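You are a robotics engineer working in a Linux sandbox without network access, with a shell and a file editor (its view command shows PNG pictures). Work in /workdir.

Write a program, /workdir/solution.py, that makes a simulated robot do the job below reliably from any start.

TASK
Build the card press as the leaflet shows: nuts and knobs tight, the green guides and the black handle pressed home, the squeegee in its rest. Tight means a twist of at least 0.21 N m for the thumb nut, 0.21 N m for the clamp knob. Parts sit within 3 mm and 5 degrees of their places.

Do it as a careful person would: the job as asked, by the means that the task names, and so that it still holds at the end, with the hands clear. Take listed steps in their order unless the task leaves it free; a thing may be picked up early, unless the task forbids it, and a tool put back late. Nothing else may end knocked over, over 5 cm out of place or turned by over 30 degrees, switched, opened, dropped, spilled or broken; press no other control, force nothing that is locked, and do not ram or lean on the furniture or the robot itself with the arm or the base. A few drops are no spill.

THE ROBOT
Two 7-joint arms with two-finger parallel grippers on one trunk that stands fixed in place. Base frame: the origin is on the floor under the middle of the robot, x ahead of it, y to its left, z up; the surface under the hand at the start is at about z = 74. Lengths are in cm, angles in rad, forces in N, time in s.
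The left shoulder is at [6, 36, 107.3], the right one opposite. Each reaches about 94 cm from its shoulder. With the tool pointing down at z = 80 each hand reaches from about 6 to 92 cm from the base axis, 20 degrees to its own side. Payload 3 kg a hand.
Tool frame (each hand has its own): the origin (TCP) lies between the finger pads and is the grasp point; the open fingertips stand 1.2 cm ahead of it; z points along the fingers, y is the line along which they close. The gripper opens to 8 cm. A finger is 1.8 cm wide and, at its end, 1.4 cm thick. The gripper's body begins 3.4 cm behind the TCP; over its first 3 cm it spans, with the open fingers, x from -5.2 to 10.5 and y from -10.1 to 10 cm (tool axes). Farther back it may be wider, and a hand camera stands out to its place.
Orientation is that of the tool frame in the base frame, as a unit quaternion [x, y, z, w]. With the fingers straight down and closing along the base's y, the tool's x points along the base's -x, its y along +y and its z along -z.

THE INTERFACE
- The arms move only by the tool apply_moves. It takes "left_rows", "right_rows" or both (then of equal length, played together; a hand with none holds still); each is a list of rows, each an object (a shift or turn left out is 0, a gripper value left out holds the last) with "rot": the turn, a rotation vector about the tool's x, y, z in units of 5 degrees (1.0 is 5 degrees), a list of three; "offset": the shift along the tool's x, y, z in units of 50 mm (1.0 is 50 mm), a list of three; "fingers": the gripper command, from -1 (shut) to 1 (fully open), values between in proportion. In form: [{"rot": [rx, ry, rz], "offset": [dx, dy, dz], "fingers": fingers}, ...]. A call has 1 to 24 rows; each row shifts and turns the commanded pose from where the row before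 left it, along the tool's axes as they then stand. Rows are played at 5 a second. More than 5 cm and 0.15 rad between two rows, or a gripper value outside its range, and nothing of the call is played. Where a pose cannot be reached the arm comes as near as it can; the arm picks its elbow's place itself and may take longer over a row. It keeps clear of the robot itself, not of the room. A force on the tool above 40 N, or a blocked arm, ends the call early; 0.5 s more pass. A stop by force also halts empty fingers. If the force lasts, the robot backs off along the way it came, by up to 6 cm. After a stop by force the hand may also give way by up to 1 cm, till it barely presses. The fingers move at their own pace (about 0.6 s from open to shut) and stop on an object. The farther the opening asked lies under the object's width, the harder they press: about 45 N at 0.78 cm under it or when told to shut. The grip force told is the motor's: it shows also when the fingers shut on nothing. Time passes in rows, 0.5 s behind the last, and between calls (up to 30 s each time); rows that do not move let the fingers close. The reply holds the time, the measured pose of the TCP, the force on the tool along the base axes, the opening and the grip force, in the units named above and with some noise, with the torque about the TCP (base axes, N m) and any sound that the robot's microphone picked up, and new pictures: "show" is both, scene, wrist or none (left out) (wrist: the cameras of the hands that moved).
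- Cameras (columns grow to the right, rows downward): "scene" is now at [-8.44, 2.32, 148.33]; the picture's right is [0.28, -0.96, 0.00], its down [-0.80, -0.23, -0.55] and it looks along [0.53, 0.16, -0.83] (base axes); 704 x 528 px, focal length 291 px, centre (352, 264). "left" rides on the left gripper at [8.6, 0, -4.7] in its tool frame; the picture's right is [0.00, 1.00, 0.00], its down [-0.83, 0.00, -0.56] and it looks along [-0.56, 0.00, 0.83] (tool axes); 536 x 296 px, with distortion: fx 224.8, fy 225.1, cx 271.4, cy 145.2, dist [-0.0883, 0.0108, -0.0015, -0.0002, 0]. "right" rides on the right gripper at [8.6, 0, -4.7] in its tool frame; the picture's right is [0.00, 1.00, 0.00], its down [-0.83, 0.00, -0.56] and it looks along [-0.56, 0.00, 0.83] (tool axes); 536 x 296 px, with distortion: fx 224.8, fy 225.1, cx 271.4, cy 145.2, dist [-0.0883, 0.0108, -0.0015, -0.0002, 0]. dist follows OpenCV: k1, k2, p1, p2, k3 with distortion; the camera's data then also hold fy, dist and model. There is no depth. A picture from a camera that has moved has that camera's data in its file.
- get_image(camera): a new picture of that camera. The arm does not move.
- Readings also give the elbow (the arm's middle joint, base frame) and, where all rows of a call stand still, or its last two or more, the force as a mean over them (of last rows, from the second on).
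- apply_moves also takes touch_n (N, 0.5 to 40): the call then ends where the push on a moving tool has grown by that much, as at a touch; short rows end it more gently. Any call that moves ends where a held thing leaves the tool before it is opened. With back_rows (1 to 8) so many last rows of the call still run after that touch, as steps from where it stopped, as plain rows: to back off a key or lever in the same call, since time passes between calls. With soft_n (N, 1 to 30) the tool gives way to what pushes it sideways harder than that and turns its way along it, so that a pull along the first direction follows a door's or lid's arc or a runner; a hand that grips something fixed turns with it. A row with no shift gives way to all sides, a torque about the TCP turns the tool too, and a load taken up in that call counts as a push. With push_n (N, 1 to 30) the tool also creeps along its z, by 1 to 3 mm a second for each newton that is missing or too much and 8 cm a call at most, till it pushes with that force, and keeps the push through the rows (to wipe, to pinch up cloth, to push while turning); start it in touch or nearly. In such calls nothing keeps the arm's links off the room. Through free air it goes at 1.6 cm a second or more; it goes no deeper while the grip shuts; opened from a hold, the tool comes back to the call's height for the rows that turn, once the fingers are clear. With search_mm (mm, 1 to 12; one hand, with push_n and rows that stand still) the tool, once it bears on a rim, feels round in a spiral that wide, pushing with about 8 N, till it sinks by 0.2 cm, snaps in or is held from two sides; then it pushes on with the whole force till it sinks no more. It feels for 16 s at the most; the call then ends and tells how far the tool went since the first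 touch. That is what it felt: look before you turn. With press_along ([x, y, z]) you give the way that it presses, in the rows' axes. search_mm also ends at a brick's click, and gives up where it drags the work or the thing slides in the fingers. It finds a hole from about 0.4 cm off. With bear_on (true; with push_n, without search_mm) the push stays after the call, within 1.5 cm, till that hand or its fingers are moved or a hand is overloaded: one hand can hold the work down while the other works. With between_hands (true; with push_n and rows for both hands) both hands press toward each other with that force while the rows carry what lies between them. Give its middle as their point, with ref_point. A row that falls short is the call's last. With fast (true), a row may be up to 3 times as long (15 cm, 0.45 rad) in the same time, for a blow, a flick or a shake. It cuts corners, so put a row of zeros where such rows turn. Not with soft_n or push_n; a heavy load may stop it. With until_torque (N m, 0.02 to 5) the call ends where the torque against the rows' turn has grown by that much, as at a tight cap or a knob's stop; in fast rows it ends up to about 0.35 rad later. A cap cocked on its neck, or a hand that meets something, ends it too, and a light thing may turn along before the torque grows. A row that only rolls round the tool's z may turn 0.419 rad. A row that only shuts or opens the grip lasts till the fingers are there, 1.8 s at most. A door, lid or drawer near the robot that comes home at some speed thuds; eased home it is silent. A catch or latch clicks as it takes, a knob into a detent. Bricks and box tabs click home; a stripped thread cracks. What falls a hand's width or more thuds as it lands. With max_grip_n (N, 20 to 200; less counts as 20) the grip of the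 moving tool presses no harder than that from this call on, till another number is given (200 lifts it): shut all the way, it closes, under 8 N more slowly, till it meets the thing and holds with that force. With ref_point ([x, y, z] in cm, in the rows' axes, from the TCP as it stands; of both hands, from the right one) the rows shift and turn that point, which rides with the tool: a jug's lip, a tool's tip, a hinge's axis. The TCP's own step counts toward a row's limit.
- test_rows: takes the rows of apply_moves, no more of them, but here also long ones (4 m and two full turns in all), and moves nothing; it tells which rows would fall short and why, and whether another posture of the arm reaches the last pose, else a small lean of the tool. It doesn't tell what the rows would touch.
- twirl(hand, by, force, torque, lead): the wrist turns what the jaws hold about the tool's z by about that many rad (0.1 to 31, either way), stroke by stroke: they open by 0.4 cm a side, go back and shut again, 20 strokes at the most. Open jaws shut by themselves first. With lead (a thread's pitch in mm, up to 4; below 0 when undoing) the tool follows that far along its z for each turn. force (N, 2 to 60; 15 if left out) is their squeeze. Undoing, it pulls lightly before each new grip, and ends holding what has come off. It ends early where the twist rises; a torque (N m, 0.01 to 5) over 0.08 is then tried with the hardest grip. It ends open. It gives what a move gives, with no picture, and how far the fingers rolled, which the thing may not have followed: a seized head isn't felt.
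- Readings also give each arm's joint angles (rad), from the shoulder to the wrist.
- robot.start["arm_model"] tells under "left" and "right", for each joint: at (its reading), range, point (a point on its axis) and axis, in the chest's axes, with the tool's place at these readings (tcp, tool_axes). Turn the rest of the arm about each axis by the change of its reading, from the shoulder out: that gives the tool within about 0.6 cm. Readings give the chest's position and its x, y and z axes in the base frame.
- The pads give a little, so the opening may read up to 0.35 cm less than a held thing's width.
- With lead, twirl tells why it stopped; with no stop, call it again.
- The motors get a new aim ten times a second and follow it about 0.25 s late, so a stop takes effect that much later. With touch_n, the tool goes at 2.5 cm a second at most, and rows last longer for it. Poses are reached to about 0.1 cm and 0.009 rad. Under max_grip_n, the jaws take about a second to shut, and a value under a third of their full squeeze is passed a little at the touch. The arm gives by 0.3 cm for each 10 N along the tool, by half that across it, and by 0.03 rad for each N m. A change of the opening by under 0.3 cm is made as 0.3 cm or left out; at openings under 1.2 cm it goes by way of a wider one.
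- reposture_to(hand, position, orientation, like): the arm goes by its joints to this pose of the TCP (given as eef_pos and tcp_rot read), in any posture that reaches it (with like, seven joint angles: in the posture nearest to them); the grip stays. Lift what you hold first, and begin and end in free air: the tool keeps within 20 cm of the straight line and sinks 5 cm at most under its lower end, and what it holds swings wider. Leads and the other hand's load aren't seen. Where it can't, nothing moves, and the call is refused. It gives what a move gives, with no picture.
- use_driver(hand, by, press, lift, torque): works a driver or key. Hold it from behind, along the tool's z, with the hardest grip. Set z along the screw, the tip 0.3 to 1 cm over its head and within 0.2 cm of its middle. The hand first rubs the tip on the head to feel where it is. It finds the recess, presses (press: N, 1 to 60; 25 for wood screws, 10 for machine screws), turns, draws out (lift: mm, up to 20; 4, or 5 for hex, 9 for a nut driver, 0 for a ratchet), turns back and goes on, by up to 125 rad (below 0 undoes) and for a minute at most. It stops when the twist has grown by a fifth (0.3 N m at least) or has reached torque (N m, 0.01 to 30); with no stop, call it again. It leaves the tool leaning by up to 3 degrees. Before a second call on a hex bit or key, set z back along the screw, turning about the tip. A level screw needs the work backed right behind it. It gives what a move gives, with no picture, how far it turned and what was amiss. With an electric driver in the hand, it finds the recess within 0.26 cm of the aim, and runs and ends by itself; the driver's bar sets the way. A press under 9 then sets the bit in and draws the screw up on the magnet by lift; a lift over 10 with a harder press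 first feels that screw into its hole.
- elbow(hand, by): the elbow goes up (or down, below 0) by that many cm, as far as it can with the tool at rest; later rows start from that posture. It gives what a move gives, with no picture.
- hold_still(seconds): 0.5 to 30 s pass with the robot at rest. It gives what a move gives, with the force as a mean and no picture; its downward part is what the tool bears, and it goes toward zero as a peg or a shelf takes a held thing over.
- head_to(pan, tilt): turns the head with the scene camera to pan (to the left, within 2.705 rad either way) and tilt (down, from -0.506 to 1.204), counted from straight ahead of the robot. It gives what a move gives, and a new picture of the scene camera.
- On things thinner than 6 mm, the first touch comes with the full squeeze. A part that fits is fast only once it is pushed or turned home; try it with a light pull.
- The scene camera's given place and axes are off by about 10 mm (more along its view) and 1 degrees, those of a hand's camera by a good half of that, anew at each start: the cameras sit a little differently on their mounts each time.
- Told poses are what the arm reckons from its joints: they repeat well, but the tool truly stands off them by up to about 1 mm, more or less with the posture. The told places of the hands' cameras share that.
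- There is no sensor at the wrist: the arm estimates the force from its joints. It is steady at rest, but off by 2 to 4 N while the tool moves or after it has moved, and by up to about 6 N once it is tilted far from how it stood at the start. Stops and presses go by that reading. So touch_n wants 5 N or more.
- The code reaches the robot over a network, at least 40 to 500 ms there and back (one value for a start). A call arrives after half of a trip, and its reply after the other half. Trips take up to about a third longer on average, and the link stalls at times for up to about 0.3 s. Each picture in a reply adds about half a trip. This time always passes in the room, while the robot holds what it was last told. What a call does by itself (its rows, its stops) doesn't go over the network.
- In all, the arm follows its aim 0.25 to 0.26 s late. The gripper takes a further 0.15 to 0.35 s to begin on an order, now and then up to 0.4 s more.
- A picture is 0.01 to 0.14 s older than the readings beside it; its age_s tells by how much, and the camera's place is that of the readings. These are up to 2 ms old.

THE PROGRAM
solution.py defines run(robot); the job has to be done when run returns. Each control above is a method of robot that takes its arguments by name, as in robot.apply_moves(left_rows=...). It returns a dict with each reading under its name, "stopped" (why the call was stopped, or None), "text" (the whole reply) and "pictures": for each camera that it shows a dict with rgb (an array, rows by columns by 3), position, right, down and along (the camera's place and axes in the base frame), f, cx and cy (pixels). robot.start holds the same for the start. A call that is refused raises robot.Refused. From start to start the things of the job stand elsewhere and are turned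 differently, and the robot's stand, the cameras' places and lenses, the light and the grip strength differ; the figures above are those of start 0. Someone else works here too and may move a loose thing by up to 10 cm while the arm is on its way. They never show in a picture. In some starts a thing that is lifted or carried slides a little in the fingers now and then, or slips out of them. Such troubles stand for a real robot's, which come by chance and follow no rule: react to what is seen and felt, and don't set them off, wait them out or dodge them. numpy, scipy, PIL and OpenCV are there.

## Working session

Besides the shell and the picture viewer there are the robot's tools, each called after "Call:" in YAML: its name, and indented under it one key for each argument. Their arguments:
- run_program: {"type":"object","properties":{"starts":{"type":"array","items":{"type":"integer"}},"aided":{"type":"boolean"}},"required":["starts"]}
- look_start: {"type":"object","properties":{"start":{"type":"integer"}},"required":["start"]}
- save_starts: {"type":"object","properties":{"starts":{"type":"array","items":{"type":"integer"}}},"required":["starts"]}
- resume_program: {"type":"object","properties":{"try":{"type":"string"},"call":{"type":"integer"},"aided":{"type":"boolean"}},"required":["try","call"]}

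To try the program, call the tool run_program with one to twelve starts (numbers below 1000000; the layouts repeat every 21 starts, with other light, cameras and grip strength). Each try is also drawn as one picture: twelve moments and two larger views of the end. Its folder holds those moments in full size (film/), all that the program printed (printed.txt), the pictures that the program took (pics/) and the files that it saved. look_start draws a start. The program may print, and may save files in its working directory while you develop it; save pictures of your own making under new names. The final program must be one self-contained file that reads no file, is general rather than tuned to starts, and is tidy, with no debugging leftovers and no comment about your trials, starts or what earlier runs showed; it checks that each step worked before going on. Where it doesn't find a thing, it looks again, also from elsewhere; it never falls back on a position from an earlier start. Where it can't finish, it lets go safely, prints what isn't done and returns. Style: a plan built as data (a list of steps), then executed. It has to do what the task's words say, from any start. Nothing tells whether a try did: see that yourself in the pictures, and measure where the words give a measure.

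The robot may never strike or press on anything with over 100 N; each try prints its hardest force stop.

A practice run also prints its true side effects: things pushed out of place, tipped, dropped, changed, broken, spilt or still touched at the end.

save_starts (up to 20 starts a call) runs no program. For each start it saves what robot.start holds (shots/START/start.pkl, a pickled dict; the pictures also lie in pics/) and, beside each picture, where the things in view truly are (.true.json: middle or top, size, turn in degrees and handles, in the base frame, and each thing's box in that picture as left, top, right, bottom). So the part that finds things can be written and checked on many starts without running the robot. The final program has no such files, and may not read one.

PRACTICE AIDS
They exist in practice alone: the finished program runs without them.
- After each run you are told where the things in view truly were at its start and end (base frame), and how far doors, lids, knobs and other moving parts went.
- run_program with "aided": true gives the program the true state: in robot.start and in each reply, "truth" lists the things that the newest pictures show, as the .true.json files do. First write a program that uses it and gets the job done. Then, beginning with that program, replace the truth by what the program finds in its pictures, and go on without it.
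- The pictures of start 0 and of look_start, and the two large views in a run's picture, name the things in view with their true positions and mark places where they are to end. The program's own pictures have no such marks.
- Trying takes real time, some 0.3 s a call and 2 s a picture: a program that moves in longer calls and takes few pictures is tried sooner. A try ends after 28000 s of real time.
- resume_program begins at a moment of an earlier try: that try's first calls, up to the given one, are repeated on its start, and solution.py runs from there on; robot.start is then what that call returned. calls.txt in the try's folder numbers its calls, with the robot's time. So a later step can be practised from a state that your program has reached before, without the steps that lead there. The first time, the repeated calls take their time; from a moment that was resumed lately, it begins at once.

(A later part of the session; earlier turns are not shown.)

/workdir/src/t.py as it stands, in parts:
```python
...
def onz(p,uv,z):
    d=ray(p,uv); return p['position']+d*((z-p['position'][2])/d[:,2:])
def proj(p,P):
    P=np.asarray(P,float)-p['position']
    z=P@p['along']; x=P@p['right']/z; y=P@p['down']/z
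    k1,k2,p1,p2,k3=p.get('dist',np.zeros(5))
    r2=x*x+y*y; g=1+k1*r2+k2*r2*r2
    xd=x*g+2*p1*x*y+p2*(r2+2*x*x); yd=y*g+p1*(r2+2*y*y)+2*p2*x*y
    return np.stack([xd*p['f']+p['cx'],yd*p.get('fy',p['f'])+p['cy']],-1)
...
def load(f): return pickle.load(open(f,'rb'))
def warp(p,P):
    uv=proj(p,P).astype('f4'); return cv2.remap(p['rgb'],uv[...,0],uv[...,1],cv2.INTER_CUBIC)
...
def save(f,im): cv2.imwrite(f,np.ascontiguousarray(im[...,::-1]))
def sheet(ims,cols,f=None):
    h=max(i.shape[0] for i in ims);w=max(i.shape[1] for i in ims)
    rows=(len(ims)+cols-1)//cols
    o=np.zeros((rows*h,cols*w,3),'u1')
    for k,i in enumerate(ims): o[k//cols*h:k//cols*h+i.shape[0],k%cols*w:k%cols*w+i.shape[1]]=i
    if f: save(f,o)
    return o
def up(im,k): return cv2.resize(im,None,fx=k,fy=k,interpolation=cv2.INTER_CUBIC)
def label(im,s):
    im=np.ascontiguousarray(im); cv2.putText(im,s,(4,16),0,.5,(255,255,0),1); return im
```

View /workdir/v/a.png

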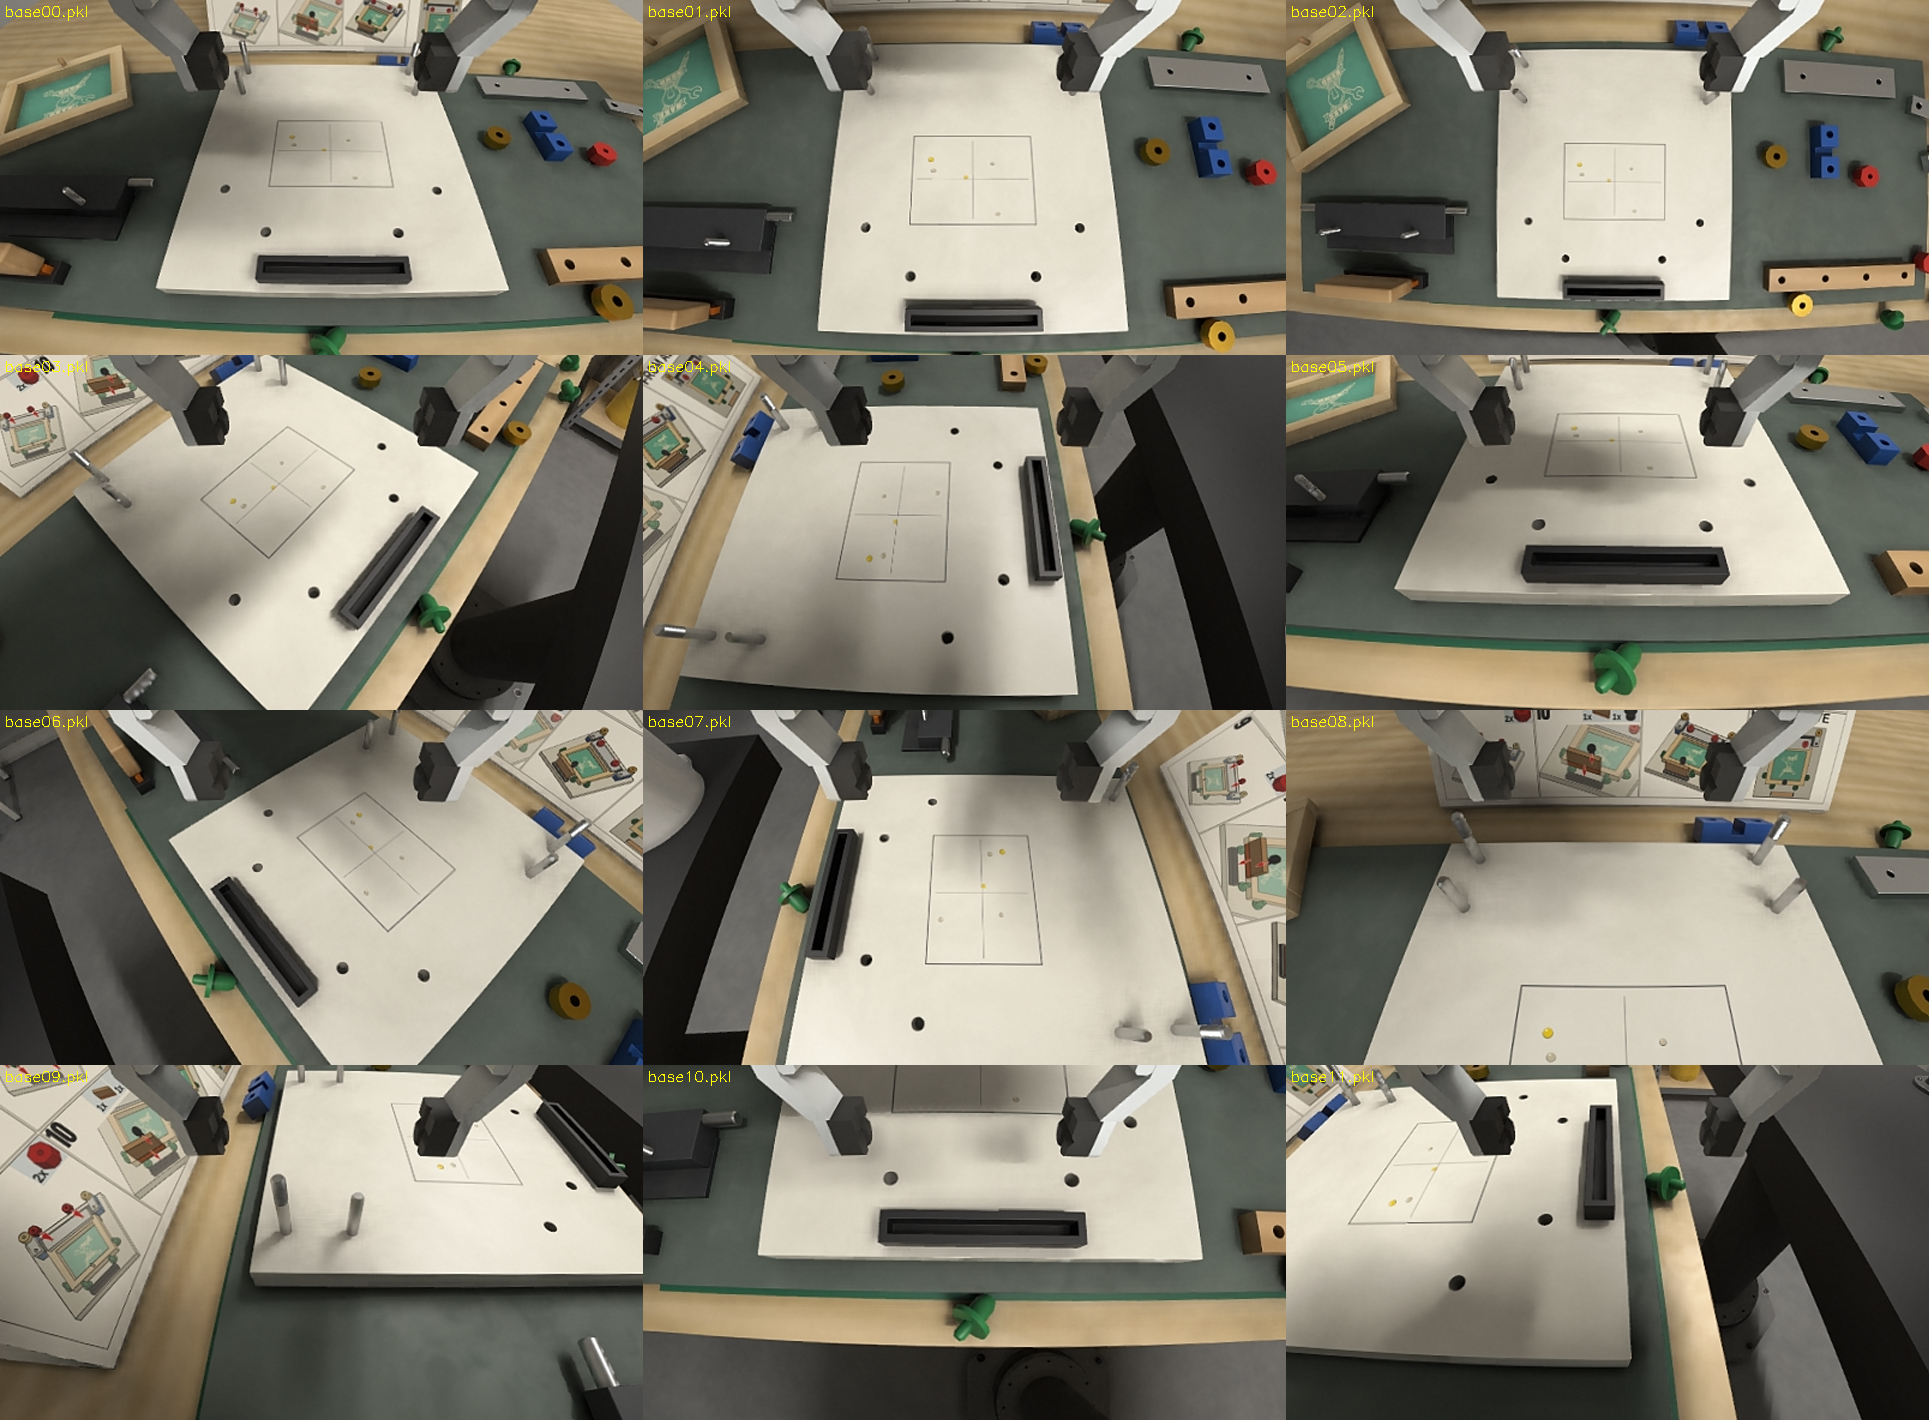

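View /workdir/v/b.png

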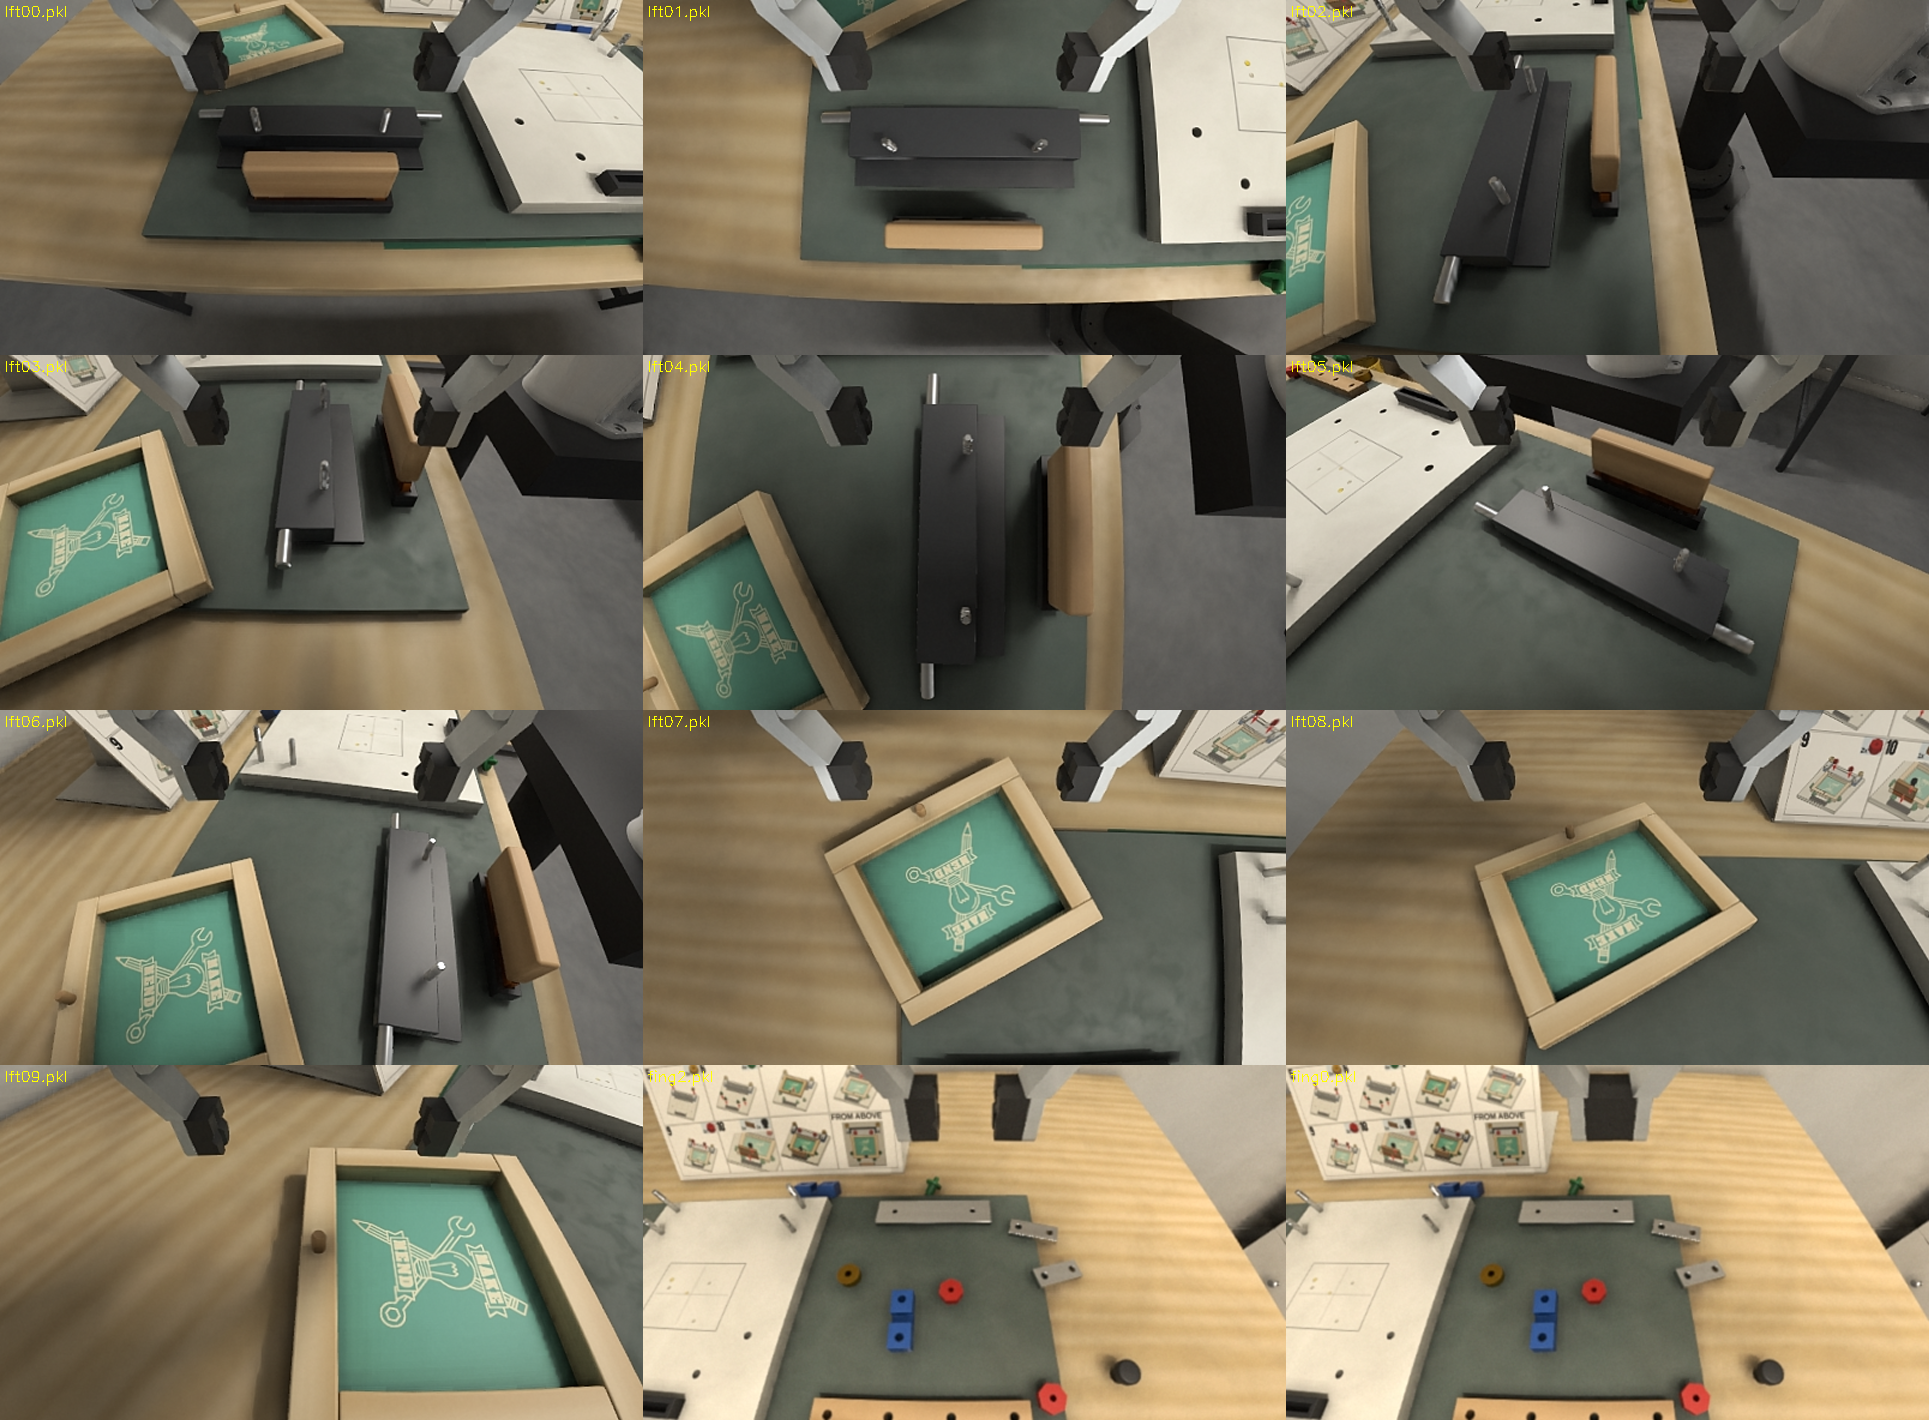

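View /workdir/v/c.png

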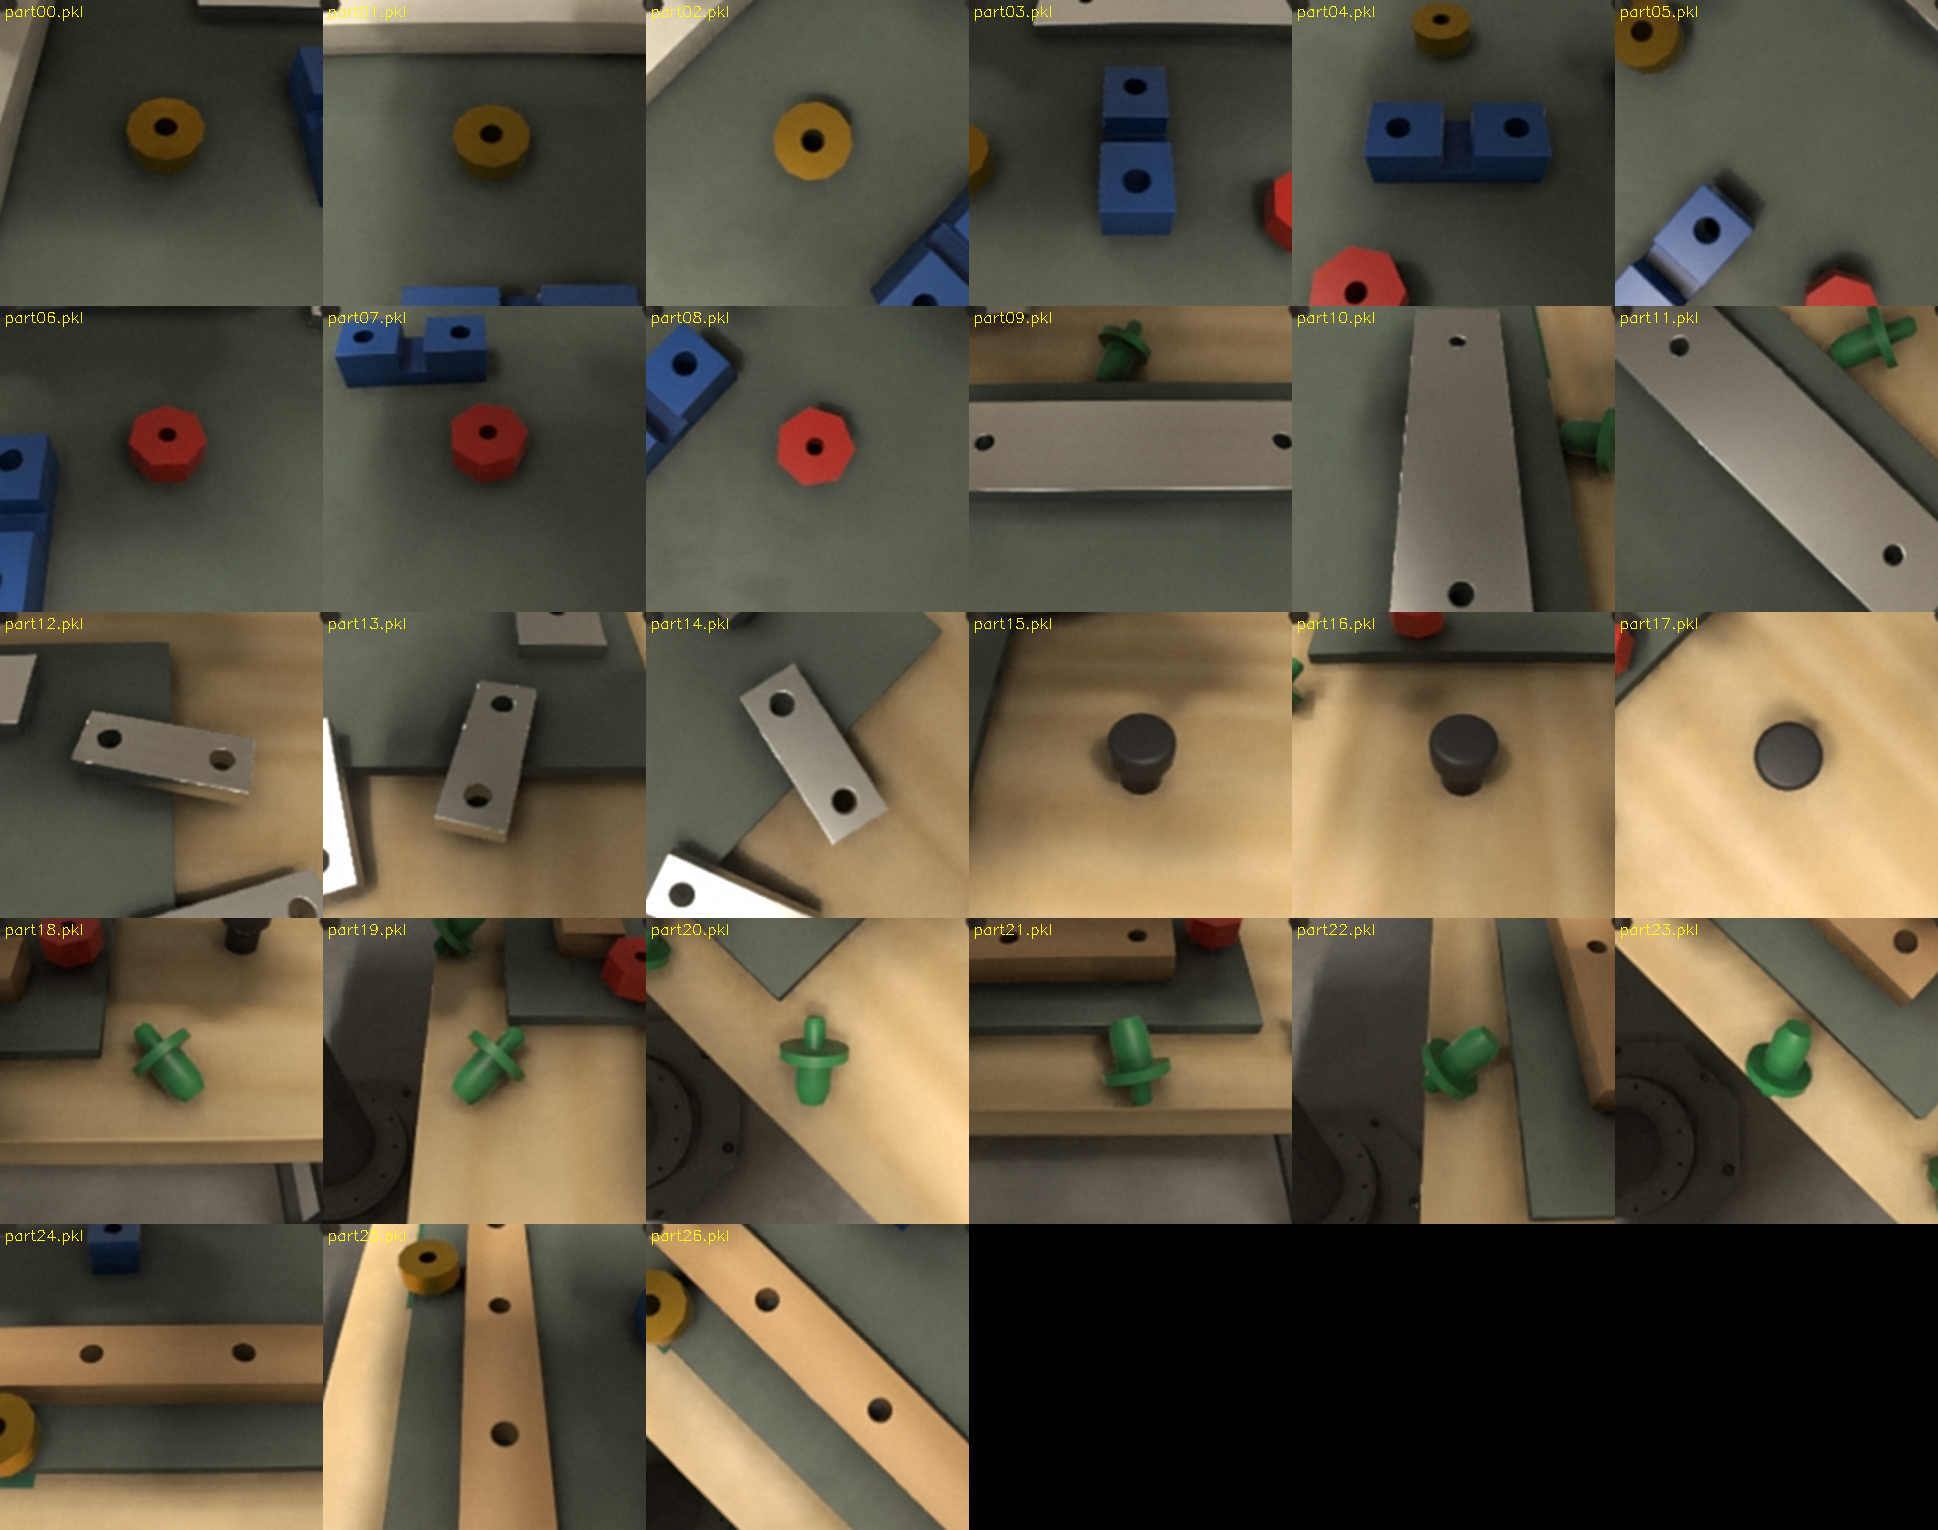

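```bash
cd /workdir/src; cat > cal0.py <<'EOF'
from t import *
from scipy.spatial.transform import Rotation as Rot
from scipy.optimize import least_squares
np.set_printoptions(precision=3,suppress=True,linewidth=200)
D='../runs/005_start0/'
def corr(p,c):
    A=np.stack([p['right'],p['down'],p['along']],1)
    B=A@Rot.from_rotvec(c[3:6]).as_matrix()
    q=dict(p); q['position']=p['position']+A@c[:3]; q['right'],q['down'],q['along']=B.T
    if len(c)>6: q['f']=p['f']*(1+c[6]);q['fy']=p['fy']*(1+c[6]);q['cx']=p['cx']+c[7];q['cy']=p['cy']+c[8]
    return q
def blobs(p):
    g=p['rgb'].mean(2).astype('f4'); bg=cv2.morphologyEx(g,cv2.MORPH_CLOSE,np.ones((25,25),'u1'))
    n,l,st,ce=cv2.connectedComponentsWithStats((up(g/bg,4)<.72).astype('u1'))
    return np.array([(ce[i]+.5)/4-.5 for i in range(1,n) if 10*16<st[i,4]<300*16 and st[i,4]>.6*st[i,2]*st[i,3] and bg[int(ce[i,1]/4),int(ce[i,0]/4)]>120])
if __name__=='__main__':
    p=load(D+'base02.pkl'); print(onz(p,blobs(p),76.4))
    H=np.array([[42,34,76.4],[38,29.5,76.4],[38,18.5,76.4],[42,14,76.4]])
    obs=[]
    for k,pat in enumerate(['base*','rbase*']):
        for f in sorted(glob.glob(D+pat)):
            p=load(f);b=blobs(p)
            if not len(b): continue
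            w=onz(p,b,76.4)
            for j in range(4):
                d=np.linalg.norm(w-H[j],axis=1)
                if d.min()<1.8: obs.append((k,p,j,b[d.argmin()],f[-11:]))
    for m in (6,9):
        def res(x):
            return np.concatenate([proj(corr(p,x[12+m*k:12+m*k+m]),x[3*j:3*j+3])-uv for k,p,j,uv,_ in obs])
        r=least_squares(res,np.r_[H.ravel(),np.zeros(2*m)],loss='soft_l1',x_scale='jac')
        print(r.x[:12].reshape(4,3),r.x[12:].reshape(2,m),r.fun.std(),sep='\n')
        if m==6:
            np.save('cal0.npy',r.x[12:].reshape(2,m))
            for n in sorted(set(o[4] for o in obs)): print(n,np.array([e for o,e in zip(obs,r.fun.reshape(-1,2)) if o[4]==n]).round(1).tolist())
EOF
python3 cal0.py
```

```text
[[ 33.535   0.702  76.4  ]
 [ 34.567  60.77   76.4  ]
 [ 36.678   3.468  76.4  ]
 [ 36.628  -2.133  76.4  ]
 [ 36.565  -7.734  76.4  ]
 [ 36.52  -13.356  76.4  ]
 [ 39.297  17.514  76.4  ]
 [ 39.391  28.208  76.4  ]
 [ 43.365  13.309  76.4  ]
 [ 43.495  32.347  76.4  ]
 [ 50.032 -16.855  76.4  ]
 [ 57.665 -15.731  76.4  ]
 [ 60.362  -9.868  76.4  ]
 [ 60.368   0.597  76.4  ]]
[[42.989 32.801 76.868]
 [38.789 28.493 76.891]
 [38.791 17.511 76.888]
 [42.983 13.224 76.891]]
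[[-0.049 -0.307 -1.321  0.     0.008 -0.007]
 [ 0.188 -0.533 -0.289  0.009  0.005  0.007]]
0.1182882092346352
/base00.pkl [[-0.2, 0.1]]
/base01.pkl [[-0.2, 0.1], [-0.1, 0.1]]
/base02.pkl [[0.2, -0.0], [0.1, -0.2]]
/base03.pkl [[0.3, -0.0], [0.2, -0.1]]
/base04.pkl [[-0.0, -0.0], [0.0, -0.0]]
/base05.pkl [[-0.2, -0.2], [-0.1, -0.1]]
/base06.pkl [[-0.1, 0.1], [-0.2, 0.1], [-0.2, 0.1]]
/base07.pkl [[-0.0, -0.1], [-0.0, 0.1], [0.1, 0.1], [0.2, -0.0]]
/base09.pkl [[-0.2, 0.0]]
/base10.pkl [[0.1, -0.1], [0.1, -0.1], [0.3, 0.0]]
/base11.pkl [[-0.1, 0.0], [0.1, 0.1], [-0.0, 0.0]]
rbase03.pkl [[-0.1, -0.1], [0.1, 0.0]]
rbase04.pkl [[0.0, 0.0], [-0.1, 0.1], [-0.1, 0.0], [-0.0, -0.1]]
rbase05.pkl [[0.0, 0.0], [0.1, -0.1], [0.1, -0.1], [0.0, 0.1]]
[[42.989 32.811 76.891]
 [38.788 28.494 76.899]
 [38.78  17.506 76.899]
 [42.976 13.207 76.898]]
[[ -0.059  -0.329  -1.285   0.004   0.008  -0.006  -0.003  -0.286  -1.158]
 [  0.174  -0.647   1.631   0.057   0.003   0.008  -0.091  -0.751 -10.794]]
0.10988117434579663
```

```bash
cd /workdir/src; sed -i 's/H=np.array(\[\[42,34.*/H=np.array([[43,32.8,76.88],[38.8,28.5,76.88],[38.8,17.5,76.88],[43,13.2,76.88]])/' cal0.py; python3 cal0.py | sed -n '15,21p;40,60p'; cat >> t.py <<'EOF'
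def L(n,D='../runs/005_start0/'):
    from cal0 import corr
    return corr(load(D+n+'.pkl'),np.load('cal0.npy')[0 if n[:3] in('bas','lft') else 1])
def plane(p,o,u,v,nu,nv,res,lab=''):
    """picture on the plane o + a*u (right) + b*v (up), with cm ticks"""
    o,u,v=map(lambda a:np.array(a,float),(o,u,v))
    B,A=np.meshgrid(np.arange(nv,0,-res),np.arange(0,nu,res),indexing='ij')
    im=warp(p,o+A[...,None]*u+B[...,None]*v).copy()
    for a in range(int(nu)+1):
        for b in range(int(nv)+1):
            cv2.circle(im,(int(round(a/res)),int(round((nv-b)/res))),1,(255,0,255),-1)
    st=1 if res<.03 else 2 if res<.06 else 5
    for a in range(0,int(nu),st): cv2.putText(im,'%g'%((o+a*u)@abs(u)),(int(a/res)-7,im.shape[0]-4),0,.35,(0,255,255),1)
    for b in range(0,int(nv),st): cv2.putText(im,'%g'%((o+b*v)@abs(v)),(2,int((nv-b)/res)+4),0,.35,(0,255,255),1)
    return label(im,lab)
EOF
python3 -c "
from t import *
X,Y,Z=np.eye(3)
a=sheet([plane(L('base09'),[64,33.8,74],-X,Z,10,9,.02,'pins'),plane(L('base08'),[57,38,74],-Y,Z,10,9,.02,'pins'),plane(L('base09'),[55,39,76.88],-Y,X,10,9,.02,'pins'),
plane(L('lft03'),[46,61,73],-X,Z,10,9,.02,'beam end'),plane(L('lft04'),[37,65,76.9],-Y,X,10,9,.02,'beam top'),plane(L('lft00'),[41.6,64,73],-Y,Z,10,9,.02,'beam front')],3,'../v/a.png')
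"
```

```text
[[42.987 32.795 76.882]
 [38.789 28.496 76.885]
 [38.789 17.511 76.877]
 [42.985 13.216 76.88 ]]
[[-0.045 -0.32  -1.32  -0.     0.008 -0.007]
 [ 0.298 -0.504 -0.312  0.01   0.     0.006]]
0.14192915993161964
 [38.784 28.501 76.891]
 [38.783 17.504 76.878]
 [42.983 13.203 76.879]]
[[-0.059 -0.352 -1.309  0.005  0.007 -0.006 -0.001 -0.41  -1.411]
 [ 0.281 -0.529 -0.208  0.011 -0.     0.006 -0.006 -0.292 -0.414]]
0.13385951550330857
```

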